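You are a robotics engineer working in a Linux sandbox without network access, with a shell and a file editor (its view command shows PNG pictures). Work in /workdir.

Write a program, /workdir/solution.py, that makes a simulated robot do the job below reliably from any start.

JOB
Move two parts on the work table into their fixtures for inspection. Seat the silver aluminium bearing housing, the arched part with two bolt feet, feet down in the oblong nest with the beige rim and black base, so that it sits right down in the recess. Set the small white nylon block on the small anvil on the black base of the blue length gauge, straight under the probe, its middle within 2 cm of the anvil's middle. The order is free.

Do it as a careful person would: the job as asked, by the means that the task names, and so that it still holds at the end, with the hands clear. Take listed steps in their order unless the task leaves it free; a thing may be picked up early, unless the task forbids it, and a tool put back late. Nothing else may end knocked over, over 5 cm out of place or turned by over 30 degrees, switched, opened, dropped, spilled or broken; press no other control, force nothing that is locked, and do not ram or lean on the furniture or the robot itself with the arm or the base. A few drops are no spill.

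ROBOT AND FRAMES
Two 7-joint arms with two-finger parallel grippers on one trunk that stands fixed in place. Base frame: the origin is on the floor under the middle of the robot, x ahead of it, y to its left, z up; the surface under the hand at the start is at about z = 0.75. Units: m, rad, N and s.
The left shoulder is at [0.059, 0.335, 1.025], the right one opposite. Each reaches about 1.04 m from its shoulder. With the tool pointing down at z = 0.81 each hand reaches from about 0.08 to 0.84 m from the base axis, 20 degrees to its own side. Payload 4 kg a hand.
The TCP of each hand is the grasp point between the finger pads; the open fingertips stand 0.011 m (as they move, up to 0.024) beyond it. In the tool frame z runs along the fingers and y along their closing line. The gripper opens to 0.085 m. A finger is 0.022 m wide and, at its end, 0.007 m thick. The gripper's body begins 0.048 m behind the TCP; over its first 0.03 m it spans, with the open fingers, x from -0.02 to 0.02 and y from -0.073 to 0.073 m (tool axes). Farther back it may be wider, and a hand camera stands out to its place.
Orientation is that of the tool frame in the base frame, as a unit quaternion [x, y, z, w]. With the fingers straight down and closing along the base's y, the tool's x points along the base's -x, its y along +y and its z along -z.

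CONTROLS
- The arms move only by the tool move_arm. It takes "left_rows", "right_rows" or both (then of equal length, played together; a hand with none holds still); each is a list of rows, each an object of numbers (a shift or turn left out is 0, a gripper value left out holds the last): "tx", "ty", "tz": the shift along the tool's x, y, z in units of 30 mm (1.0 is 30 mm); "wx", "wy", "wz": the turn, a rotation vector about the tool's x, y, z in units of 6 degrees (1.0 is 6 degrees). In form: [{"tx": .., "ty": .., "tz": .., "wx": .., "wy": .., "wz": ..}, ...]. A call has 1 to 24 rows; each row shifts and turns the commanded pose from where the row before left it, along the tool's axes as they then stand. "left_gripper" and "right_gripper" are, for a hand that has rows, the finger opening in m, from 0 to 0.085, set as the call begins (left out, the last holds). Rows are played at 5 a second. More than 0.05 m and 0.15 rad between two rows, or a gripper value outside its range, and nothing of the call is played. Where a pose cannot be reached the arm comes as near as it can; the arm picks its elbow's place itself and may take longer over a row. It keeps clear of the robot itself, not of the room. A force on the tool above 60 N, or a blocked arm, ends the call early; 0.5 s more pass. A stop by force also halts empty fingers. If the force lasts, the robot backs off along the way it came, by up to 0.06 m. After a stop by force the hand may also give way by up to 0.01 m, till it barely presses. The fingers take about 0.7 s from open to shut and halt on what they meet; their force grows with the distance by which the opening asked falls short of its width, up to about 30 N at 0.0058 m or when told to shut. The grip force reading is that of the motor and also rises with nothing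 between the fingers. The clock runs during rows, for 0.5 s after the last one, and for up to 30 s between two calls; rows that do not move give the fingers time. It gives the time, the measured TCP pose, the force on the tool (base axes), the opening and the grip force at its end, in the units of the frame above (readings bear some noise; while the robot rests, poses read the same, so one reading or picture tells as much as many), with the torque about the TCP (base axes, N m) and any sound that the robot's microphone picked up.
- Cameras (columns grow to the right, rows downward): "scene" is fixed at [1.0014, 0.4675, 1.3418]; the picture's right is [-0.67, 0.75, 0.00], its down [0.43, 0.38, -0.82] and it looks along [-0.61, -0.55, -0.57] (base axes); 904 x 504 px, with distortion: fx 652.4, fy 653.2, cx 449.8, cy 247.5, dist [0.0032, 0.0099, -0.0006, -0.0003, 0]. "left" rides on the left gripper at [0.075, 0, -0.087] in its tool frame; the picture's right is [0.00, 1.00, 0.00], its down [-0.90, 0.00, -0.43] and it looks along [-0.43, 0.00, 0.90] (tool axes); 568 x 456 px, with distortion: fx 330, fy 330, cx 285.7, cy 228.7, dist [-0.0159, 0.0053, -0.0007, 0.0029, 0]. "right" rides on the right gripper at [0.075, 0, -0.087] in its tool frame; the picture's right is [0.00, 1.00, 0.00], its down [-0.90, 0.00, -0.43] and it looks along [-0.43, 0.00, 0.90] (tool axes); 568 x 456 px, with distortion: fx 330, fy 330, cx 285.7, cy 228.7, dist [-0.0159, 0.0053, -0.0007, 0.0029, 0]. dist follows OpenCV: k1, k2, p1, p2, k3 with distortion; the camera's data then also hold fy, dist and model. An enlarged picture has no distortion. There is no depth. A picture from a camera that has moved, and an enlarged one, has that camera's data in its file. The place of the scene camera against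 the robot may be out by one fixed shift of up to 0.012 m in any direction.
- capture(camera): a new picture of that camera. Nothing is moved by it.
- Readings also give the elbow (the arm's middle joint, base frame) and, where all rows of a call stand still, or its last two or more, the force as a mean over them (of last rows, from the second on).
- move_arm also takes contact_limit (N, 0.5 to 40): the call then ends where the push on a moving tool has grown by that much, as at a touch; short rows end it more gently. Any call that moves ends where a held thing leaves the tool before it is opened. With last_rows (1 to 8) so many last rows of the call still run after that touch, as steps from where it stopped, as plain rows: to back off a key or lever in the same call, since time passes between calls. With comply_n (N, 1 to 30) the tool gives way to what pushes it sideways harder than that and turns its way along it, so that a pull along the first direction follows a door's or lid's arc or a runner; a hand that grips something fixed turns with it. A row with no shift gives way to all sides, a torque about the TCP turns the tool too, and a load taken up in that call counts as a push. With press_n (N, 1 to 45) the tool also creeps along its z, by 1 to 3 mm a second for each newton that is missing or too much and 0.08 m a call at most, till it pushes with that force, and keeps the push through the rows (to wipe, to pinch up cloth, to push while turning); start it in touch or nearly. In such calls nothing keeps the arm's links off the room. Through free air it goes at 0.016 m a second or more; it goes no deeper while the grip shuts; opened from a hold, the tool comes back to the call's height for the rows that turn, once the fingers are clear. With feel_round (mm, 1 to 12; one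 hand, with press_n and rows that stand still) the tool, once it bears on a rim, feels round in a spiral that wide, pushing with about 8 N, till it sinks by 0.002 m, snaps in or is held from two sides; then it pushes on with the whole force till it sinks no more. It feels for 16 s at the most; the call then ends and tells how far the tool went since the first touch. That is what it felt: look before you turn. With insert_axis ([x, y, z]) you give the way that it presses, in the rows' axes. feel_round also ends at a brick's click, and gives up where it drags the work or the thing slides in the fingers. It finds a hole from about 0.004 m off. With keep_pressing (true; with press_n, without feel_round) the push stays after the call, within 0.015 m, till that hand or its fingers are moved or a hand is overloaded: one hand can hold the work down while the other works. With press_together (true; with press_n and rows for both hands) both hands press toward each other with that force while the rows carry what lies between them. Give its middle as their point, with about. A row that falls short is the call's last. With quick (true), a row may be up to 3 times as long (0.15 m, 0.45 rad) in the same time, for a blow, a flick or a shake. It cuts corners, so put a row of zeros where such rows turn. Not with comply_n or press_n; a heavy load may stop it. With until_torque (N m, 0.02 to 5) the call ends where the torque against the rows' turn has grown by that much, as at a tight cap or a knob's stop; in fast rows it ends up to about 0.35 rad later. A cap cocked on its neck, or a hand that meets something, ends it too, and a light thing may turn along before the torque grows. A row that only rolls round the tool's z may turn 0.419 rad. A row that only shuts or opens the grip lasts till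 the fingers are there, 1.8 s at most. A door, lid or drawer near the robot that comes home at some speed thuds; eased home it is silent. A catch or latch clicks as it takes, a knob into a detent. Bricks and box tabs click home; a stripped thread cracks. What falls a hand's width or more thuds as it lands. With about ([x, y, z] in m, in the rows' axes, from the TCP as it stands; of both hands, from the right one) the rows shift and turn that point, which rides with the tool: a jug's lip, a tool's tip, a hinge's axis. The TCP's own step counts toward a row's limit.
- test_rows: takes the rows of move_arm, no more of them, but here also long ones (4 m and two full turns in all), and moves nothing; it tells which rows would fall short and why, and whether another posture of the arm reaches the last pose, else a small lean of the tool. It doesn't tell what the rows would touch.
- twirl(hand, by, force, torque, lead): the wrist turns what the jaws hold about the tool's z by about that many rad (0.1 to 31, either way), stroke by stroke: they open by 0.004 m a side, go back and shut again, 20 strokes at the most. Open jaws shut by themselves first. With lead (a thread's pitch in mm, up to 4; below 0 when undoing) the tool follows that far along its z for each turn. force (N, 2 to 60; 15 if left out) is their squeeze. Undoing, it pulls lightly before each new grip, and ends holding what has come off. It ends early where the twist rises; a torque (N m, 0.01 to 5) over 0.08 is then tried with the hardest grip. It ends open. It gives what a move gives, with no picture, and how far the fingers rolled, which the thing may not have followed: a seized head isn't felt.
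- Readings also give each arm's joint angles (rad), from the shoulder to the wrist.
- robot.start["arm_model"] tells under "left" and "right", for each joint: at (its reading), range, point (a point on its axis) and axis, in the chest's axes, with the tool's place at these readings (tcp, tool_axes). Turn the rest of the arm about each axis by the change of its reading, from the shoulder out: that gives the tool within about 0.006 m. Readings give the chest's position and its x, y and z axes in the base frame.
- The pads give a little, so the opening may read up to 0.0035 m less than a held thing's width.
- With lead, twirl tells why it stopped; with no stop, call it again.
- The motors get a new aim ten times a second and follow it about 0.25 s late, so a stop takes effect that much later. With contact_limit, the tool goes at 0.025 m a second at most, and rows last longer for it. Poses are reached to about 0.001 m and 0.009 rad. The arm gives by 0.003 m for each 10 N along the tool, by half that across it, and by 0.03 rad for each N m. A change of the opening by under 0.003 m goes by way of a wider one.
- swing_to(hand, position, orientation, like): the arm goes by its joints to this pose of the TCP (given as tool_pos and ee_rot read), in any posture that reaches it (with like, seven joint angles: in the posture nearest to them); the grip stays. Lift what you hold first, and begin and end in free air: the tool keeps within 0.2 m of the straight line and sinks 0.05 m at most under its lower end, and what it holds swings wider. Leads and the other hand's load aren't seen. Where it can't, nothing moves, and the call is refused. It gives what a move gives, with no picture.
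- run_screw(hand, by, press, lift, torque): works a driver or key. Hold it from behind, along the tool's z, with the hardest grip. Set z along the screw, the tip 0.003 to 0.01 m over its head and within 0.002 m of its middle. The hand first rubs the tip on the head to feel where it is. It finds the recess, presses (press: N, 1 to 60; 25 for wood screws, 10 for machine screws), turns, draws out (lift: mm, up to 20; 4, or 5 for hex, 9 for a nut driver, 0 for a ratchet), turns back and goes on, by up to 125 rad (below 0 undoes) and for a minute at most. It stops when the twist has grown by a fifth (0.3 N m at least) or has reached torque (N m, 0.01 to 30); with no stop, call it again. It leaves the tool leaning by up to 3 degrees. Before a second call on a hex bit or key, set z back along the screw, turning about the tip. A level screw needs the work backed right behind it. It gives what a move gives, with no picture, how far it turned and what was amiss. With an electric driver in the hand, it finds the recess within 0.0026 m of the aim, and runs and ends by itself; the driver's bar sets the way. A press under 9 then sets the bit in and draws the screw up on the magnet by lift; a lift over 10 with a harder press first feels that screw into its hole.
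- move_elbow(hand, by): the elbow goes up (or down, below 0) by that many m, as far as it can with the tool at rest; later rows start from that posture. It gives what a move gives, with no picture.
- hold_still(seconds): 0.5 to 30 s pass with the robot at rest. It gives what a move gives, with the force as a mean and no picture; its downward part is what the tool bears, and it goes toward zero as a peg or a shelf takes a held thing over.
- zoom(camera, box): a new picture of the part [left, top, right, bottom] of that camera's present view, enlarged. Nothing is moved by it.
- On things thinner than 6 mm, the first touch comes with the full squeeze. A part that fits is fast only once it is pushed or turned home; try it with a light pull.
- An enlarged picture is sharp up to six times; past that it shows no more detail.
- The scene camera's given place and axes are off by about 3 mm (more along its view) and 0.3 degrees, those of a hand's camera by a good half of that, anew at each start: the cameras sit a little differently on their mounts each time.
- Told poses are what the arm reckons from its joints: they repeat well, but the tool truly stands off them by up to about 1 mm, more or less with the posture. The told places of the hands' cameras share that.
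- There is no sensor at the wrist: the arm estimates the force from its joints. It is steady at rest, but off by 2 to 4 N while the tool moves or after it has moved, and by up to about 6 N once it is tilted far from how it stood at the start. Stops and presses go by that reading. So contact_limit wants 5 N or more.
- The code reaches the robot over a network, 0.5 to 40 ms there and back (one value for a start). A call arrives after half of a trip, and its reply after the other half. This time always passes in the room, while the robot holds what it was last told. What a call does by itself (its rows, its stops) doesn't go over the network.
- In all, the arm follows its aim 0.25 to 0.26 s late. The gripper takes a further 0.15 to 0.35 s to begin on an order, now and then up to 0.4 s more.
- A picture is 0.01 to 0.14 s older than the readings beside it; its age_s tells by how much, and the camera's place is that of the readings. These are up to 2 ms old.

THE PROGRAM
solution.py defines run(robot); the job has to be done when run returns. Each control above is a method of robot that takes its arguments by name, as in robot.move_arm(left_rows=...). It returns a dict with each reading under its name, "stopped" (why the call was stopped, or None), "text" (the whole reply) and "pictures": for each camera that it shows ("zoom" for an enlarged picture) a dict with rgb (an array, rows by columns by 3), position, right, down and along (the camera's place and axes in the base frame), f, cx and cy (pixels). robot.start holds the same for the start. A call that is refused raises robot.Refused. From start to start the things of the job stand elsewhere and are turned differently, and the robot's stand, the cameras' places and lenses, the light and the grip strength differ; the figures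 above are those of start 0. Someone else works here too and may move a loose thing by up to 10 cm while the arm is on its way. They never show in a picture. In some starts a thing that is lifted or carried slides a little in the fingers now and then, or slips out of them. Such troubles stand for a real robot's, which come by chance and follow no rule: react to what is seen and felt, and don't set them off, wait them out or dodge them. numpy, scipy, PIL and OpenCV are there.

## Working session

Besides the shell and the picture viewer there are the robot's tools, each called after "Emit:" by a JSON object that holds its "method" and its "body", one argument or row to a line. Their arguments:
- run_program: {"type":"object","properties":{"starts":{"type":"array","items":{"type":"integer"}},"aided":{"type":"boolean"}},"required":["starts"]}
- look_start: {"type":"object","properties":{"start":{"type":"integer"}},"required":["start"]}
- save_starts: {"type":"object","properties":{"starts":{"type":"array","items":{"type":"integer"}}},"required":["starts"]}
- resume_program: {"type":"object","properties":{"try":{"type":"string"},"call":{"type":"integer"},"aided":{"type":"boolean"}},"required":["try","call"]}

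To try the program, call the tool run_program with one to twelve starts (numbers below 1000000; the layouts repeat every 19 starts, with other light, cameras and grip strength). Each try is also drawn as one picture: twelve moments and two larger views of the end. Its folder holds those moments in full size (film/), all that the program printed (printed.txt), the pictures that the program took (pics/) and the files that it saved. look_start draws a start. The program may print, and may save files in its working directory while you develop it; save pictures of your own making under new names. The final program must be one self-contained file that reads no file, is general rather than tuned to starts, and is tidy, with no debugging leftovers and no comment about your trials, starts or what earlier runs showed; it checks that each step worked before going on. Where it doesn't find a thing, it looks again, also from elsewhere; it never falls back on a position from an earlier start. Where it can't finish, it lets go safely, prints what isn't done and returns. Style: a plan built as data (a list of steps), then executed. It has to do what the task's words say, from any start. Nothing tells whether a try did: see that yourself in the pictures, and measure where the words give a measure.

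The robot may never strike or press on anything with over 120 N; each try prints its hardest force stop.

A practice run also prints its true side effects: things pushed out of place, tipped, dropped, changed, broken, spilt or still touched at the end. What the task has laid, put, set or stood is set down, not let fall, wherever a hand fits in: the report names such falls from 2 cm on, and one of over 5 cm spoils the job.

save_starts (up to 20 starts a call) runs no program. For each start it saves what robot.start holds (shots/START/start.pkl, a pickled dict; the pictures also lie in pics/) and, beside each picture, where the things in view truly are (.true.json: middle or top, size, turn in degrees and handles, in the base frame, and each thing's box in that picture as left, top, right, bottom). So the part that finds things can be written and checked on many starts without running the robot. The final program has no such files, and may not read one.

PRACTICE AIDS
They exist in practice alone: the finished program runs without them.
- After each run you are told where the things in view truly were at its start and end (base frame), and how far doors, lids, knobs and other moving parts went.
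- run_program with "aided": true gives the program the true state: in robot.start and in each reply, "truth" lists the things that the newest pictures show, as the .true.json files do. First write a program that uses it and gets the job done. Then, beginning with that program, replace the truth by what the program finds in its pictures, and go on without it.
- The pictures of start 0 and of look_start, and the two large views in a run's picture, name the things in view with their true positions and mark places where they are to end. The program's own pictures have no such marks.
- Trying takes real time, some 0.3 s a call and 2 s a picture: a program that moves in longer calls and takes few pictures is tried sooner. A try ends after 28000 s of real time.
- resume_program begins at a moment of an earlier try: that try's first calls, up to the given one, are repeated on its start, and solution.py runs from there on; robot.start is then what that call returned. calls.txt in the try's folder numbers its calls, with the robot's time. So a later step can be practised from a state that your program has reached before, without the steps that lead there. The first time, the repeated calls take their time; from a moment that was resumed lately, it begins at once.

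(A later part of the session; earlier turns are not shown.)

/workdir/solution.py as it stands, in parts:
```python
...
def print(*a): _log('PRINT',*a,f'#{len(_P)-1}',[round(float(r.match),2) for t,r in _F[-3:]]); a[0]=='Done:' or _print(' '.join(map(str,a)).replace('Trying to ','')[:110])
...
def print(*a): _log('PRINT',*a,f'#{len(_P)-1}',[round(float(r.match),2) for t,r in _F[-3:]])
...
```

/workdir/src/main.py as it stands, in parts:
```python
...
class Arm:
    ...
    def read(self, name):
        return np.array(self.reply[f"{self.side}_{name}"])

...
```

Emit:
{"method": "run_program", "body": {
  "starts": [3,18],
  "aided": true
}}

```text
start 3: the program ran to its end; ended at 313 s after 196 calls; force stops 0; side effects: nylon block tipped; picture: runs/013_start3/film.png
truly, at the start (base frame, m): aluminium bearing housing middle [0.739, 0.146, 0.775], turned 151.0 degrees; housing nest top [0.68, -0.12, 0.762], turned -90.0 degrees; housing nest middle [0.68, -0.12, 0.761], turned -90.0 degrees; white nylon block middle [0.984, 0.165, 0.758], turned -94.0 degrees; gauge anvil top [0.75, -0.285, 0.785], turned -90.0 degrees; gauge probe middle [0.75, -0.285, 0.975], slid to 0.0 (shut 0.0, open 0.11); white measure button middle [0.656, -0.32, 0.776], slid to -0.0 (shut 0.0, open 0.004); rusty spigot middle [0.702, 0.25, 0.765], turned -90.0 degrees; steel spigot middle [0.692, 0.04, 0.765], turned -90.0 degrees
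truly, at the end (base frame, m): aluminium bearing housing middle [0.68, -0.12, 0.787], turned 90.0 degrees; housing nest top [0.68, -0.12, 0.762], turned -90.0 degrees; housing nest middle [0.68, -0.12, 0.761], turned -90.0 degrees; white nylon block middle [0.752, -0.286, 0.793], turned 143.0 degrees; gauge anvil top [0.75, -0.285, 0.785], turned -90.0 degrees; gauge probe middle [0.75, -0.285, 0.975], slid to 0.0 (shut 0.0, open 0.11); white measure button middle [0.656, -0.32, 0.776], slid to -0.0 (shut 0.0, open 0.004); green wheel button middle [0.665, -0.445, 0.814], slid to -0.0 (shut 0.0, open 0.004); red stop button middle [0.665, -0.5, 0.814], slid to -0.0 (shut 0.0, open 0.004); blue cycle button middle [0.665, -0.555, 0.814], slid to -0.0 (shut 0.0, open 0.004); yellow reset button middle [0.724, -0.555, 0.814], slid to -0.0 (shut 0.0, open 0.004); hatch switch middle [0.665, -0.625, 0.822], turned to 0.0 degrees (shut 0.0, open 90.0); steel spigot middle [0.692, 0.04, 0.765], turned -90.0 degrees; third table drawer middle [0.47, -0.424, 0.63], slid to 0.0 (shut 0.0, open 0.34); chuck switch middle [0.665, -0.705, 0.822], turned to 0.0 degrees (shut 0.0, open 90.0); emergency stop button middle [0.762, -0.705, 0.834], slid to 0.0 (shut 0.0, open 0.008)
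truly, parts that move: gauge probe slides from 0 (shut) to 110 (open) mm: 0 at the start, 0 to 0 on the way, 0 at the end; white measure button slides from 0 (shut) to 4 (open) mm: -0 at the start, -0 to -0 on the way, -0 at the end; green wheel button slides from 0 (shut) to 4 (open) mm: -0 at the start, -0 to -0 on the way, -0 at the end; red stop button slides from 0 (shut) to 4 (open) mm: -0 at the start, -0 to -0 on the way, -0 at the end; blue cycle button slides from 0 (shut) to 4 (open) mm: -0 at the start, -0 to -0 on the way, -0 at the end; second table drawer slides from 0 (shut) to 340 (open) mm: 0 at the start, 0 to 0 on the way, 0 at the end; third table drawer slides from 0 (shut) to 340 (open) mm: 0 at the start, 0 to 0 on the way, 0 at the end; yellow reset button slides from 0 (shut) to 4 (open) mm: -0 at the start, -0 to -0 on the way, -0 at the end
RESULT True 2 0
RESULT True 0 0

start 18: the program ran to its end; ended at 244 s after 172 calls; force stops 0; side effects: nylon block tipped; picture: runs/013_start18/film.png
truly, at the start (base frame, m): aluminium bearing housing middle [0.55, 0.229, 0.775], turned -177.0 degrees; housing nest top [0.63, -0.02, 0.762], turned -90.0 degrees; housing nest middle [0.63, -0.02, 0.761], turned -90.0 degrees; white nylon block middle [0.97, 0.279, 0.758], turned 72.0 degrees; gauge anvil top [0.7, -0.185, 0.785], turned -90.0 degrees; gauge probe middle [0.7, -0.185, 0.975], slid to 0.0 (shut 0.0, open 0.11); rusty spigot middle [0.621, 0.35, 0.765], turned -90.0 degrees; white measure button middle [0.606, -0.22, 0.776], slid to -0.0 (shut 0.0, open 0.004); steel spigot middle [0.611, 0.14, 0.765], turned -90.0 degrees; red stop button middle [0.615, -0.4, 0.814], slid to -0.0 (shut 0.0, open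 0.004); blue cycle button middle [0.615, -0.455, 0.814], slid to -0.0 (shut 0.0, open 0.004)
truly, at the end (base frame, m): aluminium bearing housing middle [0.63, -0.02, 0.787], turned 90.0 degrees; housing nest top [0.63, -0.02, 0.762], turned -90.0 degrees; housing nest middle [0.63, -0.02, 0.761], turned -90.0 degrees; white nylon block middle [0.702, -0.185, 0.793], turned 147.0 degrees; gauge anvil top [0.7, -0.185, 0.785], turned -90.0 degrees; gauge probe middle [0.7, -0.185, 0.975], slid to 0.0 (shut 0.0, open 0.11); white measure button middle [0.606, -0.22, 0.776], slid to -0.0 (shut 0.0, open 0.004); green wheel button middle [0.615, -0.345, 0.814], slid to -0.0 (shut 0.0, open 0.004); blue cycle button middle [0.615, -0.455, 0.814], slid to -0.0 (shut 0.0, open 0.004); hatch switch middle [0.615, -0.525, 0.822], turned to 0.0 degrees (shut 0.0, open 90.0); chuck switch middle [0.615, -0.605, 0.822], turned to 0.0 degrees (shut 0.0, open 90.0); main switch middle [0.712, -0.525, 0.821], turned to 90.0 degrees (shut 0.0, open 90.0); third table drawer middle [0.42, -0.324, 0.63], slid to 0.0 (shut 0.0, open 0.34)
truly, parts that move: gauge probe slides from 0 (shut) to 110 (open) mm: 0 at the start, 0 to 0 on the way, 0 at the end; white measure button slides from 0 (shut) to 4 (open) mm: -0 at the start, -0 to -0 on the way, -0 at the end; red stop button slides from 0 (shut) to 4 (open) mm: -0 at the start, -0 to -0 on the way, -0 at the end; blue cycle button slides from 0 (shut) to 4 (open) mm: -0 at the start, -0 to -0 on the way, -0 at the end; hatch switch turns from 0 (shut) to 90 (open) degrees: 0 at the start, 0 to 0 on the way, 0 at the end; yellow reset button slides from 0 (shut) to 4 (open) mm: -0 at the start, -0 to -0 on the way, -0 at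 the end; green wheel button slides from 0 (shut) to 4 (open) mm: -0 at the start, -0 to -0 on the way, -0 at the end; chuck switch turns from 0 (shut) to 90 (open) degrees: 0 at the start, 0 to 0 on the way, 0 at the end
RESULT True 2 0
RESULT True 0 0
```

```bash
cd /workdir && cp src/main.py solution.py && cp src/main.py src/main_v2.py && python3 - <<'P'
import re,collections,tokenize
c=collections.Counter(t.string for t in tokenize.generate_tokens(open('solution.py').readline) if t.type==1)
s=open('solution.py').read()
print([n for n in set(re.findall(r'(?:def|class|import) (\w+)',s)+re.findall(r'\b([A-Z_]{3,})\b',s)+re.findall(r'(\w+) = ',s)) if c[n]==1])
print([w for w in ('truth','open(','pickle','start 0','trial') if w in s], max(map(len,s.splitlines())))
P
```

```text
['MORPH_OPEN', 'CHAIN_APPROX_NONE', 'BORDER_CONSTANT', 'numpy', 'run', '__post_init__', 'MORPH_GRADIENT', 'RETR_EXTERNAL']
[] 120
```

Emit:
{"method": "run_program", "body": {
  "starts": [1900,1901,1902,1903,1904,1905,1906,1907,1908,1909]
}}

```text
start 1900: the program ran to its end; ended at 149 s after 96 calls; force stops 0; side effects: none; picture: runs/014_start1900/film.png
truly, at the start (base frame, m): aluminium bearing housing middle [0.618, 0.243, 0.775], turned 93.0 degrees; housing nest top [0.58, -0.12, 0.762], turned -90.0 degrees; housing nest middle [0.58, -0.12, 0.761], turned -90.0 degrees; white nylon block middle [0.643, -0.165, 0.758], turned -94.0 degrees; gauge anvil top [0.65, -0.285, 0.785], turned -90.0 degrees; gauge probe middle [0.65, -0.285, 0.975], slid to 0.0 (shut 0.0, open 0.11); rusty spigot middle [0.532, 0.25, 0.765], turned -90.0 degrees; steel spigot middle [0.522, 0.04, 0.765], turned -90.0 degrees; white measure button middle [0.556, -0.32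, 0.776], slid to -0.0 (shut 0.0, open 0.004); green wheel button middle [0.565, -0.445, 0.814], slid to -0.0 (shut 0.0, open 0.004); red stop button middle [0.565, -0.5, 0.814], slid to -0.0 (shut 0.0, open 0.004); blue cycle button middle [0.565, -0.555, 0.814], slid to -0.0 (shut 0.0, open 0.004); yellow reset button middle [0.624, -0.555, 0.814], slid to -0.0 (shut 0.0, open 0.004); hatch switch middle [0.565, -0.625, 0.822], turned to 0.0 degrees (shut 0.0, open 90.0)
truly, at the end (base frame, m): aluminium bearing housing middle [0.58, -0.12, 0.787], turned 90.0 degrees; housing nest top [0.58, -0.12, 0.762], turned -90.0 degrees; housing nest middle [0.58, -0.12, 0.761], turned -90.0 degrees; white nylon block middle [0.651, -0.285, 0.793], turned -41.0 degrees; gauge anvil top [0.65, -0.285, 0.785], turned -90.0 degrees; steel spigot middle [0.522, 0.04, 0.765], turned -90.0 degrees; rusty spigot middle [0.532, 0.25, 0.765], turned -90.0 degrees; blue cycle button middle [0.565, -0.555, 0.814], slid to -0.0 (shut 0.0, open 0.004); gauge probe middle [0.65, -0.285, 0.975], slid to 0.0 (shut 0.0, open 0.11); hatch switch middle [0.565, -0.625, 0.822], turned to 0.0 degrees (shut 0.0, open 90.0); white measure button middle [0.556, -0.32, 0.776], slid to -0.0 (shut 0.0, open 0.004); chuck switch middle [0.565, -0.705, 0.822], turned to 0.0 degrees (shut 0.0, open 90.0)
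truly, parts that move: gauge probe slides from 0 (shut) to 110 (open) mm: 0 at the start, 0 to 0 on the way, 0 at the end; white measure button slides from 0 (shut) to 4 (open) mm: -0 at the start, -0 to -0 on the way, -0 at the end; green wheel button slides from 0 (shut) to 4 (open) mm: -0 at the start, -0 to -0 on the way, -0 at the end; red stop button slides from 0 (shut) to 4 (open) mm: -0 at the start, -0 to -0 on the way, -0 at the end; blue cycle button slides from 0 (shut) to 4 (open) mm: -0 at the start, -0 to -0 on the way, -0 at the end; yellow reset button slides from 0 (shut) to 4 (open) mm: -0 at the start, -0 to -0 on the way, -0 at the end; hatch switch turns from 0 (shut) to 90 (open) degrees: 0 at the start, 0 to 0 on the way, 0 at the end; chuck switch turns from 0 (shut) to 90 (open) degrees: 0 at the start, 0 to 0 on the way, 0 at the end
Trying to set the nylon block on the anvil: the block has to be grasped anew to pass under the probe
  while setting it down: the fingers don't hold the nylon block by its sides
Done: take the spare arm out of the way
Done: find the nest and the gauge
Done: set the nylon block on the anvil
Done: seat the bearing housing in the nest
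Done: take the hand clear

start 1901: the program ran to its end; ended at 151 s after 90 calls; force stops 0; side effects: none; picture: runs/014_start1901/film.png
truly, at the start (base frame, m): aluminium bearing housing middle [0.578, 0.251, 0.775], turned 76.0 degrees; housing nest top [0.63, -0.02, 0.762], turned -90.0 degrees; housing nest middle [0.63, -0.02, 0.761], turned -90.0 degrees; white nylon block middle [0.909, 0.265, 0.758], turned -147.0 degrees; gauge anvil top [0.7, -0.185, 0.785], turned -90.0 degrees; gauge probe middle [0.7, -0.185, 0.975], slid to 0.0 (shut 0.0, open 0.11); white measure button middle [0.606, -0.22, 0.776], slid to -0.0 (shut 0.0, open 0.004); steel spigot middle [0.595, 0.14, 0.765], turned -90.0 degrees; green wheel button middle [0.615, -0.345, 0.814], slid to -0.0 (shut 0.0, open 0.004); rusty spigot middle [0.605, 0.35, 0.765], turned -90.0 degrees; red stop button middle [0.615, -0.4, 0.814], slid to -0.0 (shut 0.0, open 0.004); blue cycle button middle [0.615, -0.455, 0.814], slid to -0.0 (shut 0.0, open 0.004); yellow reset button middle [0.674, -0.455, 0.814], slid to -0.0 (shut 0.0, open 0.004); hatch switch middle [0.615, -0.525, 0.822], turned to 0.0 degrees (shut 0.0, open 90.0); main switch middle [0.712, -0.525, 0.821], turned to 90.0 degrees (shut 0.0, open 90.0)
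truly, at the end (base frame, m): aluminium bearing housing middle [0.63, -0.02, 0.787], turned -90.0 degrees; housing nest top [0.63, -0.02, 0.762], turned -90.0 degrees; housing nest middle [0.63, -0.02, 0.761], turned -90.0 degrees; white nylon block middle [0.7, -0.185, 0.793], turned 147.0 degrees; gauge anvil top [0.7, -0.185, 0.785], turned -90.0 degrees; steel spigot middle [0.595, 0.14, 0.765], turned -90.0 degrees; gauge probe middle [0.7, -0.185, 0.975], slid to 0.0 (shut 0.0, open 0.11); blue cycle button middle [0.615, -0.455, 0.814], slid to -0.0 (shut 0.0, open 0.004); hatch switch middle [0.615, -0.525, 0.822], turned to 0.0 degrees (shut 0.0, open 90.0); red stop button middle [0.615, -0.4, 0.814], slid to -0.0 (shut 0.0, open 0.004); green wheel button middle [0.615, -0.345, 0.814], slid to -0.0 (shut 0.0, open 0.004); chuck switch middle [0.615, -0.605, 0.822], turned to 0.0 degrees (shut 0.0, open 90.0); rusty spigot middle [0.605, 0.35, 0.765], turned -90.0 degrees; yellow reset button middle [0.674, -0.455, 0.814], slid to -0.0 (shut 0.0, open 0.004)
truly, parts that move: gauge probe slides from 0 (shut) to 110 (open) mm: 0 at the start, 0 to 0 on the way, 0 at the end; white measure button slides from 0 (shut) to 4 (open) mm: -0 at the start, -0 to -0 on the way, -0 at the end; green wheel button slides from 0 (shut) to 4 (open) mm: -0 at the start, -0 to -0 on the way, -0 at the end; red stop button slides from 0 (shut) to 4 (open) mm: -0 at the start, -0 to -0 on the way, -0 at the end; blue cycle button slides from 0 (shut) to 4 (open) mm: -0 at the start, -0 to -0 on the way, -0 at the end; yellow reset button slides from 0 (shut) to 4 (open) mm: -0 at the start, -0 to -0 on the way, -0 at the end; hatch switch turns from 0 (shut) to 90 (open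) degrees: 0 at the start, 0 to 0 on the way, 0 at the end; main switch turns from 0 (shut) to 90 (open) degrees: 90 at the start, 90 to 90 on the way, 90 at the end
Trying to set the nylon block on the anvil: stopped in row 14 (left hand): the held thing left the tool; the commanded pose is now the measured one
Done: take the spare arm out of the way
Done: find the nest and the gauge
Done: set the nylon block on the anvil
Done: seat the bearing housing in the nest
Done: take the hand clear

start 1902: the program ran to its end; ended at 161 s after 104 calls; force stops 0; side effects: none; picture: runs/014_start1902/film.png
truly, at the start (base frame, m): aluminium bearing housing middle [0.515, 0.031, 0.775], turned 79.0 degrees; housing nest top [0.58, -0.12, 0.762], turned -90.0 degrees; housing nest middle [0.58, -0.12, 0.761], turned -90.0 degrees; white nylon block middle [0.922, 0.072, 0.758], turned 77.0 degrees; gauge anvil top [0.65, -0.285, 0.785], turned -90.0 degrees; gauge probe middle [0.65, -0.285, 0.975], slid to 0.0 (shut 0.0, open 0.11); rusty spigot middle [0.68, 0.088, 0.765], turned -90.0 degrees; white measure button middle [0.556, -0.32, 0.776], slid to -0.0 (shut 0.0, open 0.004); green wheel button middle [0.565, -0.445, 0.814], slid to -0.0 (shut 0.0, open 0.004); red stop button middle [0.565, -0.5, 0.814], slid to -0.0 (shut 0.0, open 0.004); steel spigot middle [0.722, 0.363, 0.783], turned -90.0 degrees; steel spigot middle [0.67, -0.122, 0.765], turned -90.0 degrees; blue cycle button middle [0.565, -0.555, 0.814], slid to -0.0 (shut 0.0, open 0.004); yellow reset button middle [0.624, -0.555, 0.814], slid to -0.0 (shut 0.0, open 0.004); brass spigot middle [0.79, 0.363, 0.783], turned -90.0 degrees; steel spigot middle [0.722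, 0.435, 0.783], turned -90.0 degrees
truly, at the end (base frame, m): aluminium bearing housing middle [0.58, -0.12, 0.787], turned 90.0 degrees; housing nest top [0.58, -0.12, 0.762], turned -90.0 degrees; housing nest middle [0.58, -0.12, 0.761], turned -90.0 degrees; white nylon block middle [0.653, -0.284, 0.793], turned 49.0 degrees; gauge anvil top [0.65, -0.285, 0.785], turned -90.0 degrees; green wheel button middle [0.565, -0.445, 0.814], slid to -0.0 (shut 0.0, open 0.004); red stop button middle [0.565, -0.5, 0.814], slid to -0.0 (shut 0.0, open 0.004); rusty spigot middle [0.68, 0.088, 0.765], turned -90.0 degrees; blue cycle button middle [0.565, -0.555, 0.814], slid to -0.0 (shut 0.0, open 0.004); gauge probe middle [0.65, -0.285, 0.975], slid to 0.0 (shut 0.0, open 0.11); hatch switch middle [0.565, -0.625, 0.822], turned to 0.0 degrees (shut 0.0, open 90.0); white measure button middle [0.556, -0.32, 0.776], slid to -0.0 (shut 0.0, open 0.004); yellow reset button middle [0.624, -0.555, 0.814], slid to -0.0 (shut 0.0, open 0.004); steel spigot middle [0.67, -0.122, 0.765], turned -90.0 degrees; chuck switch middle [0.565, -0.705, 0.822], turned to 0.0 degrees (shut 0.0, open 90.0); steel spigot middle [0.722, 0.363, 0.783], turned -90.0 degrees
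truly, parts that move: gauge probe slides from 0 (shut) to 110 (open) mm: 0 at the start, 0 to 0 on the way, 0 at the end; white measure button slides from 0 (shut) to 4 (open) mm: -0 at the start, -0 to -0 on the way, -0 at the end; green wheel button slides from 0 (shut) to 4 (open) mm: -0 at the start, -0 to -0 on the way, -0 at the end; red stop button slides from 0 (shut) to 4 (open) mm: -0 at the start, -0 to -0 on the way, -0 at the end; blue cycle button slides from 0 (shut) to 4 (open) mm: -0 at the start, -0 to -0 on the way, -0 at the end; yellow reset button slides from 0 (shut) to 4 (open) mm: -0 at the start, -0 to -0 on the way, -0 at the end; hatch switch turns from 0 (shut) to 90 (open) degrees: 0 at the start, 0 to 0 on the way, 0 at the end; chuck switch turns from 0 (shut) to 90 (open) degrees: 0 at the start, 0 to 0 on the way, 0 at the end
Trying to seat the bearing housing in the nest: stopped in row 5 (left hand): the held thing left the tool; the commanded pose is now the measured one
Trying to seat the bearing housing in the nest: stopped in row 14 (left hand): the held thing left the tool; the commanded pose is now the measured one
Done: take the spare arm out of the way
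Done: find the nest and the gauge
Done: set the nylon block on the anvil
Done: seat the bearing housing in the nest
Done: take the hand clear

start 1903: the program ran to its end; ended at 114 s after 78 calls; force stops 0; side effects: none; picture: runs/014_start1903/film.png
truly, at the start (base frame, m): aluminium bearing housing middle [0.739, 0.146, 0.775], turned 151.0 degrees; housing nest top [0.68, -0.12, 0.762], turned -90.0 degrees; housing nest middle [0.68, -0.12, 0.761], turned -90.0 degrees; white nylon block middle [0.984, 0.165, 0.758], turned -94.0 degrees; gauge anvil top [0.75, -0.285, 0.785], turned -90.0 degrees; gauge probe middle [0.75, -0.285, 0.975], slid to 0.0 (shut 0.0, open 0.11); white measure button middle [0.656, -0.32, 0.776], slid to -0.0 (shut 0.0, open 0.004); green wheel button middle [0.665, -0.445, 0.814], slid to -0.0 (shut 0.0, open 0.004); red stop button middle [0.665, -0.5, 0.814], slid to -0.0 (shut 0.0, open 0.004); blue cycle button middle [0.665, -0.555, 0.814], slid to -0.0 (shut 0.0, open 0.004); yellow reset button middle [0.724, -0.555, 0.814], slid to -0.0 (shut 0.0, open 0.004); steel spigot middle [0.692, 0.04, 0.765], turned -90.0 degrees
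truly, at the end (base frame, m): aluminium bearing housing middle [0.68, -0.12, 0.787], turned 90.0 degrees; housing nest top [0.68, -0.12, 0.762], turned -90.0 degrees; housing nest middle [0.68, -0.12, 0.761], turned -90.0 degrees; white nylon block middle [0.753, -0.284, 0.793], turned -126.0 degrees; gauge anvil top [0.75, -0.285, 0.785], turned -90.0 degrees; steel spigot middle [0.692, 0.04, 0.765], turned -90.0 degrees; rusty spigot middle [0.702, 0.25, 0.765], turned -90.0 degrees; green wheel button middle [0.665, -0.445, 0.814], slid to -0.0 (shut 0.0, open 0.004); red stop button middle [0.665, -0.5, 0.814], slid to -0.0 (shut 0.0, open 0.004); blue cycle button middle [0.665, -0.555, 0.814], slid to -0.0 (shut 0.0, open 0.004)
truly, parts that move: gauge probe slides from 0 (shut) to 110 (open) mm: 0 at the start, 0 to 0 on the way, 0 at the end; white measure button slides from 0 (shut) to 4 (open) mm: -0 at the start, -0 to -0 on the way, -0 at the end; green wheel button slides from 0 (shut) to 4 (open) mm: -0 at the start, -0 to -0 on the way, -0 at the end; red stop button slides from 0 (shut) to 4 (open) mm: -0 at the start, -0 to -0 on the way, -0 at the end; blue cycle button slides from 0 (shut) to 4 (open) mm: -0 at the start, -0 to -0 on the way, -0 at the end; yellow reset button slides from 0 (shut) to 4 (open) mm: -0 at the start, -0 to -0 on the way, -0 at the end; main switch turns from 0 (shut) to 90 (open) degrees: 90 at the start, 90 to 90 on the way, 90 at the end; emergency stop button slides from 0 (shut) to 8 (open) mm: 0 at the start, 0 to 0 on the way, 0 at the end
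Trying to seat the bearing housing in the nest: the bearing housing is no longer where it was
Done: take the spare arm out of the way
Done: find the nest and the gauge
Done: set the nylon block on the anvil
Done: seat the bearing housing in the nest
Done: take the hand clear

start 1904: the program ran to its end; ended at 119 s after 72 calls; force stops 0; side effects: none; picture: runs/014_start1904/film.png
truly, at the start (base frame, m): aluminium bearing housing middle [0.607, 0.089, 0.775], turned -1.0 degrees; housing nest top [0.58, -0.12, 0.762], turned -90.0 degrees; housing nest middle [0.58, -0.12, 0.761], turned -90.0 degrees; white nylon block middle [0.927, 0.198, 0.758], turned 31.0 degrees; gauge anvil top [0.65, -0.285, 0.785], turned -90.0 degrees; gauge probe middle [0.65, -0.285, 0.975], slid to 0.0 (shut 0.0, open 0.11); white measure button middle [0.556, -0.32, 0.776], slid to -0.0 (shut 0.0, open 0.004); green wheel button middle [0.565, -0.445, 0.814], slid to -0.0 (shut 0.0, open 0.004); red stop button middle [0.565, -0.5, 0.814], slid to -0.0 (shut 0.0, open 0.004); steel spigot middle [0.7, 0.04, 0.765], turned -90.0 degrees; rusty spigot middle [0.71, 0.25, 0.765], turned -90.0 degrees
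truly, at the end (base frame, m): aluminium bearing housing middle [0.58, -0.12, 0.787], turned -90.0 degrees; housing nest top [0.58, -0.12, 0.762], turned -90.0 degrees; housing nest middle [0.58, -0.12, 0.761], turned -90.0 degrees; white nylon block middle [0.653, -0.287, 0.793], turned -42.0 degrees; gauge anvil top [0.65, -0.285, 0.785], turned -90.0 degrees; green wheel button middle [0.565, -0.445, 0.814], slid to -0.0 (shut 0.0, open 0.004); red stop button middle [0.565, -0.5, 0.814], slid to -0.0 (shut 0.0, open 0.004); blue cycle button middle [0.565, -0.555, 0.814], slid to -0.0 (shut 0.0, open 0.004); steel spigot middle [0.7, 0.04, 0.765], turned -90.0 degrees; gauge probe middle [0.65, -0.285, 0.975], slid to 0.0 (shut 0.0, open 0.11); hatch switch middle [0.565, -0.625, 0.822], turned to 0.0 degrees (shut 0.0, open 90.0); white measure button middle [0.556, -0.32, 0.776], slid to -0.0 (shut 0.0, open 0.004); rusty spigot middle [0.71, 0.25, 0.765], turned -90.0 degrees; yellow reset button middle [0.624, -0.555, 0.814], slid to -0.0 (shut 0.0, open 0.004); chuck switch middle [0.565, -0.705, 0.822], turned to 0.0 degrees (shut 0.0, open 90.0)
truly, parts that move: gauge probe slides from 0 (shut) to 110 (open) mm: 0 at the start, 0 to 0 on the way, 0 at the end; white measure button slides from 0 (shut) to 4 (open) mm: -0 at the start, -0 to -0 on the way, -0 at the end; green wheel button slides from 0 (shut) to 4 (open) mm: -0 at the start, -0 to -0 on the way, -0 at the end; red stop button slides from 0 (shut) to 4 (open) mm: -0 at the start, -0 to -0 on the way, -0 at the end; hatch switch turns from 0 (shut) to 90 (open) degrees: 0 at the start, 0 to 0 on the way, 0 at the end; chuck switch turns from 0 (shut) to 90 (open) degrees: 0 at the start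, 0 to 0 on the way, 0 at the end; blue cycle button slides from 0 (shut) to 4 (open) mm: -0 at the start, -0 to -0 on the way, -0 at the end; yellow reset button slides from 0 (shut) to 4 (open) mm: -0 at the start, -0 to -0 on the way, -0 at the end
Done: take the spare arm out of the way
Done: find the nest and the gauge
Done: set the nylon block on the anvil
Done: seat the bearing housing in the nest
Done: take the hand clear

start 1905: the program ran to its end; ended at 118 s after 85 calls; force stops 0; side effects: none; picture: runs/014_start1905/film.png
truly, at the start (base frame, m): aluminium bearing housing middle [0.664, 0.183, 0.775], turned -79.0 degrees; housing nest top [0.68, -0.02, 0.762], turned -90.0 degrees; housing nest middle [0.68, -0.02, 0.761], turned -90.0 degrees; white nylon block middle [0.91, -0.011, 0.758], turned 110.0 degrees; gauge anvil top [0.75, -0.185, 0.785], turned -90.0 degrees; gauge probe middle [0.75, -0.185, 0.975], slid to 0.0 (shut 0.0, open 0.11); white measure button middle [0.656, -0.22, 0.776], slid to -0.0 (shut 0.0, open 0.004); green wheel button middle [0.665, -0.345, 0.814], slid to -0.0 (shut 0.0, open 0.004); blue cycle button middle [0.665, -0.455, 0.814], slid to -0.0 (shut 0.0, open 0.004); steel spigot middle [0.816, 0.14, 0.765], turned -90.0 degrees; hatch switch middle [0.665, -0.525, 0.822], turned to 0.0 degrees (shut 0.0, open 90.0); rusty spigot middle [0.826, 0.35, 0.765], turned -90.0 degrees; main switch middle [0.762, -0.525, 0.821], turned to 90.0 degrees (shut 0.0, open 90.0)
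truly, at the end (base frame, m): aluminium bearing housing middle [0.68, -0.02, 0.787], turned -90.0 degrees; housing nest top [0.68, -0.02, 0.762], turned -90.0 degrees; housing nest middle [0.68, -0.02, 0.761], turned -90.0 degrees; white nylon block middle [0.755, -0.184, 0.793], turned 59.0 degrees; gauge anvil top [0.75, -0.185, 0.785], turned -90.0 degrees; gauge probe middle [0.75, -0.185, 0.975], slid to 0.0 (shut 0.0, open 0.11); hatch switch middle [0.665, -0.525, 0.822], turned to 0.0 degrees (shut 0.0, open 90.0); steel spigot middle [0.816, 0.14, 0.765], turned -90.0 degrees; green wheel button middle [0.665, -0.345, 0.814], slid to -0.0 (shut 0.0, open 0.004)
truly, parts that move: gauge probe slides from 0 (shut) to 110 (open) mm: 0 at the start, 0 to 0 on the way, 0 at the end; white measure button slides from 0 (shut) to 4 (open) mm: -0 at the start, -0 to -0 on the way, -0 at the end; green wheel button slides from 0 (shut) to 4 (open) mm: -0 at the start, -0 to -0 on the way, -0 at the end; blue cycle button slides from 0 (shut) to 4 (open) mm: -0 at the start, -0 to -0 on the way, -0 at the end; hatch switch turns from 0 (shut) to 90 (open) degrees: 0 at the start, 0 to 0 on the way, 0 at the end; main switch turns from 0 (shut) to 90 (open) degrees: 90 at the start, 90 to 90 on the way, 90 at the end; red stop button slides from 0 (shut) to 4 (open) mm: -0 at the start, -0 to -0 on the way, -0 at the end; yellow reset button slides from 0 (shut) to 4 (open) mm: -0 at the start, -0 to -0 on the way, -0 at the end
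Trying to set the nylon block on the anvil: the fingers don't hold the nylon block by its sides
Done: take the spare arm out of the way
Done: find the nest and the gauge
Done: set the nylon block on the anvil
Done: seat the bearing housing in the nest
Done: take the hand clear

start 1906: the program ran to its end; ended at 103 s after 72 calls; force stops 0; side effects: none; picture: runs/014_start1906/film.png
truly, at the start (base frame, m): aluminium bearing housing middle [0.628, 0.171, 0.775], turned -15.0 degrees; housing nest top [0.58, -0.12, 0.762], turned -90.0 degrees; housing nest middle [0.58, -0.12, 0.761], turned -90.0 degrees; white nylon block middle [0.714, -0.014, 0.758], turned 113.0 degrees; gauge anvil top [0.65, -0.285, 0.785], turned -90.0 degrees; gauge probe middle [0.65, -0.285, 0.975], slid to 0.0 (shut 0.0, open 0.11); steel spigot middle [0.565, 0.04, 0.765], turned -90.0 degrees; rusty spigot middle [0.575, 0.25, 0.765], turned -90.0 degrees; white measure button middle [0.556, -0.32, 0.776], slid to -0.0 (shut 0.0, open 0.004); green wheel button middle [0.565, -0.445, 0.814], slid to -0.0 (shut 0.0, open 0.004); red stop button middle [0.565, -0.5, 0.814], slid to -0.0 (shut 0.0, open 0.004); blue cycle button middle [0.565, -0.555, 0.814], slid to -0.0 (shut 0.0, open 0.004); yellow reset button middle [0.624, -0.555, 0.814], slid to -0.0 (shut 0.0, open 0.004); hatch switch middle [0.565, -0.625, 0.822], turned to 0.0 degrees (shut 0.0, open 90.0)
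truly, at the end (base frame, m): aluminium bearing housing middle [0.58, -0.12, 0.787], turned -90.0 degrees; housing nest top [0.58, -0.12, 0.762], turned -90.0 degrees; housing nest middle [0.58, -0.12, 0.761], turned -90.0 degrees; white nylon block middle [0.652, -0.287, 0.793], turned 139.0 degrees; gauge anvil top [0.65, -0.285, 0.785], turned -90.0 degrees; steel spigot middle [0.565, 0.04, 0.765], turned -90.0 degrees; green wheel button middle [0.565, -0.445, 0.814], slid to -0.0 (shut 0.0, open 0.004); red stop button middle [0.565, -0.5, 0.814], slid to -0.0 (shut 0.0, open 0.004); rusty spigot middle [0.575, 0.25, 0.765], turned -90.0 degrees; blue cycle button middle [0.565, -0.555, 0.814], slid to -0.0 (shut 0.0, open 0.004); gauge probe middle [0.65, -0.285, 0.975], slid to 0.0 (shut 0.0, open 0.11); hatch switch middle [0.565, -0.625, 0.822], turned to 0.0 degrees (shut 0.0, open 90.0); white measure button middle [0.556, -0.32, 0.776], slid to -0.0 (shut 0.0, open 0.004); yellow reset button middle [0.624, -0.555, 0.814], slid to -0.0 (shut 0.0, open 0.004); chuck switch middle [0.565, -0.705, 0.822], turned to 0.0 degrees (shut 0.0, open 90.0)
truly, parts that move: gauge probe slides from 0 (shut) to 110 (open) mm: 0 at the start, 0 to 0 on the way, 0 at the end; white measure button slides from 0 (shut) to 4 (open) mm: -0 at the start, -0 to -0 on the way, -0 at the end; green wheel button slides from 0 (shut) to 4 (open) mm: -0 at the start, -0 to -0 on the way, -0 at the end; red stop button slides from 0 (shut) to 4 (open) mm: -0 at the start, -0 to -0 on the way, -0 at the end; blue cycle button slides from 0 (shut) to 4 (open) mm: -0 at the start, -0 to -0 on the way, -0 at the end; yellow reset button slides from 0 (shut) to 4 (open) mm: -0 at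 the start, -0 to -0 on the way, -0 at the end; hatch switch turns from 0 (shut) to 90 (open) degrees: 0 at the start, 0 to 0 on the way, 0 at the end; chuck switch turns from 0 (shut) to 90 (open) degrees: 0 at the start, 0 to 0 on the way, 0 at the end
Done: take the spare arm out of the way
Done: find the nest and the gauge
Done: set the nylon block on the anvil
Done: seat the bearing housing in the nest
Done: take the hand clear

start 1907: the program ran to its end; ended at 137 s after 99 calls; force stops 0; side effects: none; picture: runs/014_start1907/film.png
truly, at the start (base frame, m): aluminium bearing housing middle [0.602, 0.161, 0.775], turned -169.0 degrees; housing nest top [0.63, -0.12, 0.762], turned -90.0 degrees; housing nest middle [0.63, -0.12, 0.761], turned -90.0 degrees; white nylon block middle [0.829, -0.12, 0.758], turned -39.0 degrees; gauge anvil top [0.7, -0.285, 0.785], turned -90.0 degrees; gauge probe middle [0.7, -0.285, 0.975], slid to 0.0 (shut 0.0, open 0.11); white measure button middle [0.606, -0.32, 0.776], slid to -0.0 (shut 0.0, open 0.004); rusty spigot middle [0.73, 0.215, 0.765], turned -90.0 degrees; green wheel button middle [0.615, -0.445, 0.814], slid to -0.0 (shut 0.0, open 0.004); steel spigot middle [0.72, 0.005, 0.765], turned -90.0 degrees; red stop button middle [0.615, -0.5, 0.814], slid to -0.0 (shut 0.0, open 0.004); blue cycle button middle [0.615, -0.555, 0.814], slid to -0.0 (shut 0.0, open 0.004); yellow reset button middle [0.674, -0.555, 0.814], slid to -0.0 (shut 0.0, open 0.004)
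truly, at the end (base frame, m): aluminium bearing housing middle [0.63, -0.12, 0.787], turned 90.0 degrees; housing nest top [0.63, -0.12, 0.762], turned -90.0 degrees; housing nest middle [0.63, -0.12, 0.761], turned -90.0 degrees; white nylon block middle [0.7, -0.283, 0.793], turned -38.0 degrees; gauge anvil top [0.7, -0.285, 0.785], turned -90.0 degrees; steel spigot middle [0.72, 0.005, 0.765], turned -90.0 degrees; red stop button middle [0.615, -0.5, 0.814], slid to -0.0 (shut 0.0, open 0.004); blue cycle button middle [0.615, -0.555, 0.814], slid to -0.0 (shut 0.0, open 0.004); gauge probe middle [0.7, -0.285, 0.975], slid to 0.0 (shut 0.0, open 0.11); hatch switch middle [0.615, -0.625, 0.822], turned to 0.0 degrees (shut 0.0, open 90.0); white measure button middle [0.606, -0.32, 0.776], slid to -0.0 (shut 0.0, open 0.004); yellow reset button middle [0.674, -0.555, 0.814], slid to -0.0 (shut 0.0, open 0.004)
truly, parts that move: gauge probe slides from 0 (shut) to 110 (open) mm: 0 at the start, 0 to 0 on the way, 0 at the end; white measure button slides from 0 (shut) to 4 (open) mm: -0 at the start, -0 to -0 on the way, -0 at the end; green wheel button slides from 0 (shut) to 4 (open) mm: -0 at the start, -0 to -0 on the way, -0 at the end; red stop button slides from 0 (shut) to 4 (open) mm: -0 at the start, -0 to -0 on the way, -0 at the end; blue cycle button slides from 0 (shut) to 4 (open) mm: -0 at the start, -0 to -0 on the way, -0 at the end; yellow reset button slides from 0 (shut) to 4 (open) mm: -0 at the start, -0 to -0 on the way, -0 at the end; hatch switch turns from 0 (shut) to 90 (open) degrees: 0 at the start, 0 to 0 on the way, 0 at the end; main switch turns from 0 (shut) to 90 (open) degrees: 90 at the start, 90 to 90 on the way,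 90 at the end
Trying to seat the bearing housing in the nest: the bearing housing is no longer where it was
Trying to seat the bearing housing in the nest: the nest can't be made out under the housing
Done: take the spare arm out of the way
Done: find the nest and the gauge
Done: set the nylon block on the anvil
Done: seat the bearing housing in the nest
Done: take the hand clear

start 1908: the program ran to its end; ended at 114 s after 78 calls; force stops 0; side effects: none; picture: runs/014_start1908/film.png
truly, at the start (base frame, m): aluminium bearing housing middle [0.564, 0.109, 0.775], turned -63.0 degrees; housing nest top [0.63, -0.07, 0.762], turned -90.0 degrees; housing nest middle [0.63, -0.07, 0.761], turned -90.0 degrees; white nylon block middle [0.917, -0.003, 0.758], turned -62.0 degrees; gauge anvil top [0.7, -0.235, 0.785], turned -90.0 degrees; gauge probe middle [0.7, -0.235, 0.975], slid to 0.0 (shut 0.0, open 0.11); white measure button middle [0.606, -0.27, 0.776], slid to -0.0 (shut 0.0, open 0.004); green wheel button middle [0.615, -0.395, 0.814], slid to -0.0 (shut 0.0, open 0.004); red stop button middle [0.615, -0.45, 0.814], slid to -0.0 (shut 0.0, open 0.004); blue cycle button middle [0.615, -0.505, 0.814], slid to -0.0 (shut 0.0, open 0.004); yellow reset button middle [0.674, -0.505, 0.814], slid to -0.0 (shut 0.0, open 0.004); steel spigot middle [0.753, 0.09, 0.765], turned -90.0 degrees
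truly, at the end (base frame, m): aluminium bearing housing middle [0.63, -0.07, 0.787], turned -90.0 degrees; housing nest top [0.63, -0.07, 0.762], turned -90.0 degrees; housing nest middle [0.63, -0.07, 0.761], turned -90.0 degrees; white nylon block middle [0.703, -0.236, 0.793], turned -40.0 degrees; gauge anvil top [0.7, -0.235, 0.785], turned -90.0 degrees; gauge probe middle [0.7, -0.235, 0.975], slid to 0.0 (shut 0.0, open 0.11); green wheel button middle [0.615, -0.395, 0.814], slid to -0.0 (shut 0.0, open 0.004); blue cycle button middle [0.615, -0.505, 0.814], slid to -0.0 (shut 0.0, open 0.004); steel spigot middle [0.753, 0.09, 0.765], turned -90.0 degrees; hatch switch middle [0.615, -0.575, 0.822], turned to 0.0 degrees (shut 0.0, open 90.0); chuck switch middle [0.615, -0.655, 0.822], turned to 0.0 degrees (shut 0.0, open 90.0); yellow reset button middle [0.674, -0.505, 0.814], slid to -0.0 (shut 0.0, open 0.004); white measure button middle [0.606, -0.27, 0.776], slid to -0.0 (shut 0.0, open 0.004)
truly, parts that move: gauge probe slides from 0 (shut) to 110 (open) mm: 0 at the start, 0 to 0 on the way, 0 at the end; white measure button slides from 0 (shut) to 4 (open) mm: -0 at the start, -0 to -0 on the way, -0 at the end; green wheel button slides from 0 (shut) to 4 (open) mm: -0 at the start, -0 to -0 on the way, -0 at the end; red stop button slides from 0 (shut) to 4 (open) mm: -0 at the start, -0 to -0 on the way, -0 at the end; blue cycle button slides from 0 (shut) to 4 (open) mm: -0 at the start, -0 to -0 on the way, -0 at the end; yellow reset button slides from 0 (shut) to 4 (open) mm: -0 at the start, -0 to -0 on the way, -0 at the end; chuck switch turns from 0 (shut) to 90 (open) degrees: 0 at the start, 0 to 0 on the way, 0 at the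 end; hatch switch turns from 0 (shut) to 90 (open) degrees: 0 at the start, 0 to 0 on the way, 0 at the end
Trying to seat the bearing housing in the nest: the bearing housing is no longer where it was
Done: take the spare arm out of the way
Done: find the nest and the gauge
Done: set the nylon block on the anvil
Done: seat the bearing housing in the nest
Done: take the hand clear

start 1909: the program ran to its end; ended at 133 s after 87 calls; force stops 0; side effects: none; picture: runs/014_start1909/film.png
truly, at the start (base frame, m): aluminium bearing housing middle [0.699, 0.219, 0.775], turned -69.0 degrees; housing nest top [0.58, -0.12, 0.762], turned -90.0 degrees; housing nest middle [0.58, -0.12, 0.761], turned -90.0 degrees; white nylon block middle [0.689, -0.17, 0.758], turned 150.0 degrees; gauge anvil top [0.65, -0.285, 0.785], turned -90.0 degrees; gauge probe middle [0.65, -0.285, 0.975], slid to 0.0 (shut 0.0, open 0.11); rusty spigot middle [0.561, 0.25, 0.765], turned -90.0 degrees; steel spigot middle [0.551, 0.04, 0.765], turned -90.0 degrees; white measure button middle [0.556, -0.32, 0.776], slid to -0.0 (shut 0.0, open 0.004); green wheel button middle [0.565, -0.445, 0.814], slid to -0.0 (shut 0.0, open 0.004); red stop button middle [0.565, -0.5, 0.814], slid to -0.0 (shut 0.0, open 0.004); blue cycle button middle [0.565, -0.555, 0.814], slid to -0.0 (shut 0.0, open 0.004); yellow reset button middle [0.624, -0.555, 0.814], slid to -0.0 (shut 0.0, open 0.004); hatch switch middle [0.565, -0.625, 0.822], turned to 0.0 degrees (shut 0.0, open 90.0); steel spigot middle [0.603, 0.525, 0.783], turned -90.0 degrees
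truly, at the end (base frame, m): aluminium bearing housing middle [0.58, -0.12, 0.787], turned -90.0 degrees; housing nest top [0.58, -0.12, 0.762], turned -90.0 degrees; housing nest middle [0.58, -0.12, 0.761], turned -90.0 degrees; white nylon block middle [0.649, -0.286, 0.793], turned 132.0 degrees; gauge anvil top [0.65, -0.285, 0.785], turned -90.0 degrees; steel spigot middle [0.551, 0.04, 0.765], turned -90.0 degrees; green wheel button middle [0.565, -0.445, 0.814], slid to -0.0 (shut 0.0, open 0.004); red stop button middle [0.565, -0.5, 0.814], slid to -0.0 (shut 0.0, open 0.004); rusty spigot middle [0.561, 0.25, 0.765], turned -90.0 degrees; blue cycle button middle [0.565, -0.555, 0.814], slid to -0.0 (shut 0.0, open 0.004); gauge probe middle [0.65, -0.285, 0.975], slid to 0.0 (shut 0.0, open 0.11); hatch switch middle [0.565, -0.625, 0.822], turned to 0.0 degrees (shut 0.0, open 90.0); white measure button middle [0.556, -0.32, 0.776], slid to -0.0 (shut 0.0, open 0.004); yellow reset button middle [0.624, -0.555, 0.814], slid to -0.0 (shut 0.0, open 0.004); chuck switch middle [0.565, -0.705, 0.822], turned to 0.0 degrees (shut 0.0, open 90.0)
truly, parts that move: gauge probe slides from 0 (shut) to 110 (open) mm: 0 at the start, 0 to 0 on the way, 0 at the end; white measure button slides from 0 (shut) to 4 (open) mm: -0 at the start, -0 to -0 on the way, -0 at the end; green wheel button slides from 0 (shut) to 4 (open) mm: -0 at the start, -0 to -0 on the way, -0 at the end; red stop button slides from 0 (shut) to 4 (open) mm: -0 at the start, -0 to -0 on the way, -0 at the end; blue cycle button slides from 0 (shut) to 4 (open) mm: -0 at the start, -0 to -0 on the way, -0 at the end; yellow reset button slides from 0 (shut) to 4 (open) mm: -0 at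 the start, -0 to -0 on the way, -0 at the end; hatch switch turns from 0 (shut) to 90 (open) degrees: 0 at the start, 0 to 0 on the way, 0 at the end; chuck switch turns from 0 (shut) to 90 (open) degrees: 0 at the start, 0 to 0 on the way, 0 at the end
Trying to set the nylon block on the anvil: the fingers don't hold the nylon block by its sides
Done: take the spare arm out of the way
Done: find the nest and the gauge
Done: set the nylon block on the anvil
Done: seat the bearing housing in the nest
Done: take the hand clear
```

```bash
cd /workdir; ls; ls runs | tail -20; cmp solution.py src/main.py && echo same; cat runs/014_start1907/printed.txt; cat runs/014_start1907/calls.txt | cut -c1-160 | head -150
```

```text
dev
pics
runs
shots
solution.py
src
start0
011_start12
011_start13
011_start16
011_start5
012_start18
012_start2
012_start3
012_start7
013_start18
013_start3
014_start1900
014_start1901
014_start1902
014_start1903
014_start1904
014_start1905
014_start1906
014_start1907
014_start1908
014_start1909
same
Trying to seat the bearing housing in the nest: the bearing housing is no longer where it was
Trying to seat the bearing housing in the nest: the nest can't be made out under the housing
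Done: take the spare arm out of the way
Done: find the nest and the gauge
Done: set the nylon block on the anvil
Done: seat the bearing housing in the nest
Done: take the hand clear
1 2.6 s move_arm
2 4.3 s move_arm
3 8.8 s move_arm
4 10.3 s move_arm
5 10.3 s capture
6 12.4 s move_arm
7 12.5 s capture
8 14.8 s move_arm
9 14.8 s capture
10 16.9 s move_arm
11 16.9 s capture
12 32.5 s move_arm
13 32.5 s capture
14 34.2 s move_arm
15 34.2 s capture
16 37.1 s move_arm
17 37.2 s capture
18 39.9 s move_arm
19 39.9 s capture
20 42.1 s move_arm
21 42.1 s capture
22 43.5 s move_arm
23 43.5 s capture
24 45.5 s move_arm
25 45.5 s capture
26 51.1 s move_arm
27 51.1 s capture
28 53.2 s move_arm
29 54.7 s move_arm
30 56.0 s move_arm
31 57.4 s move_arm
32 57.4 s capture
33 58.9 s move_arm
34 58.9 s capture
35 61.8 s move_arm
36 61.8 s capture
37 63.3 s move_arm
38 63.4 s capture
39 65.9 s move_arm
40 65.9 s capture
41 67.5 s move_arm
42 67.5 s capture
43 69.0 s move_arm
44 69.1 s capture
45 72.2 s move_arm
46 72.2 s capture
47 74.9 s move_arm
48 74.9 s capture
49 76.5 s move_arm
50 76.5 s capture
51 77.8 s move_arm
52 77.8 s capture
53 82.8 s move_arm
54 82.9 s capture
55 82.9 s zoom
56 84.0 s move_arm
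57 87.5 s move_arm
58 87.5 s capture
59 91.7 s move_arm
60 93.2 s move_arm
61 94.5 s move_arm
62 95.8 s move_arm
63 95.8 s capture
64 97.4 s move_arm
65 97.4 s capture
66 99.7 s move_arm
67 99.7 s capture
68 102.5 s move_arm
69 102.5 s capture
70 104.0 s move_arm
71 104.0 s capture
72 105.3 s move_arm
73 105.3 s capture
74 108.3 s move_arm
75 108.3 s capture
76 108.3 s zoom
77 110.3 s move_arm
78 111.2 s move_arm
79 112.1 s move_arm
80 112.1 s zoom
81 115.0 s move_arm
82 115.0 s zoom
83 120.8 s move_arm
84 120.8 s zoom
85 122.6 s move_arm
86 123.9 s move_arm
87 126.1 s move_arm
88 126.1 s capture
89 127.6 s move_arm
90 127.6 s capture
91 129.6 s move_arm
92 129.6 s capture
93 131.2 s move_arm
94 131.2 s capture
95 133.0 s move_arm
96 133.0 s capture
97 134.6 s move_arm
98 134.6 s capture
99 136.8 s move_arm
```

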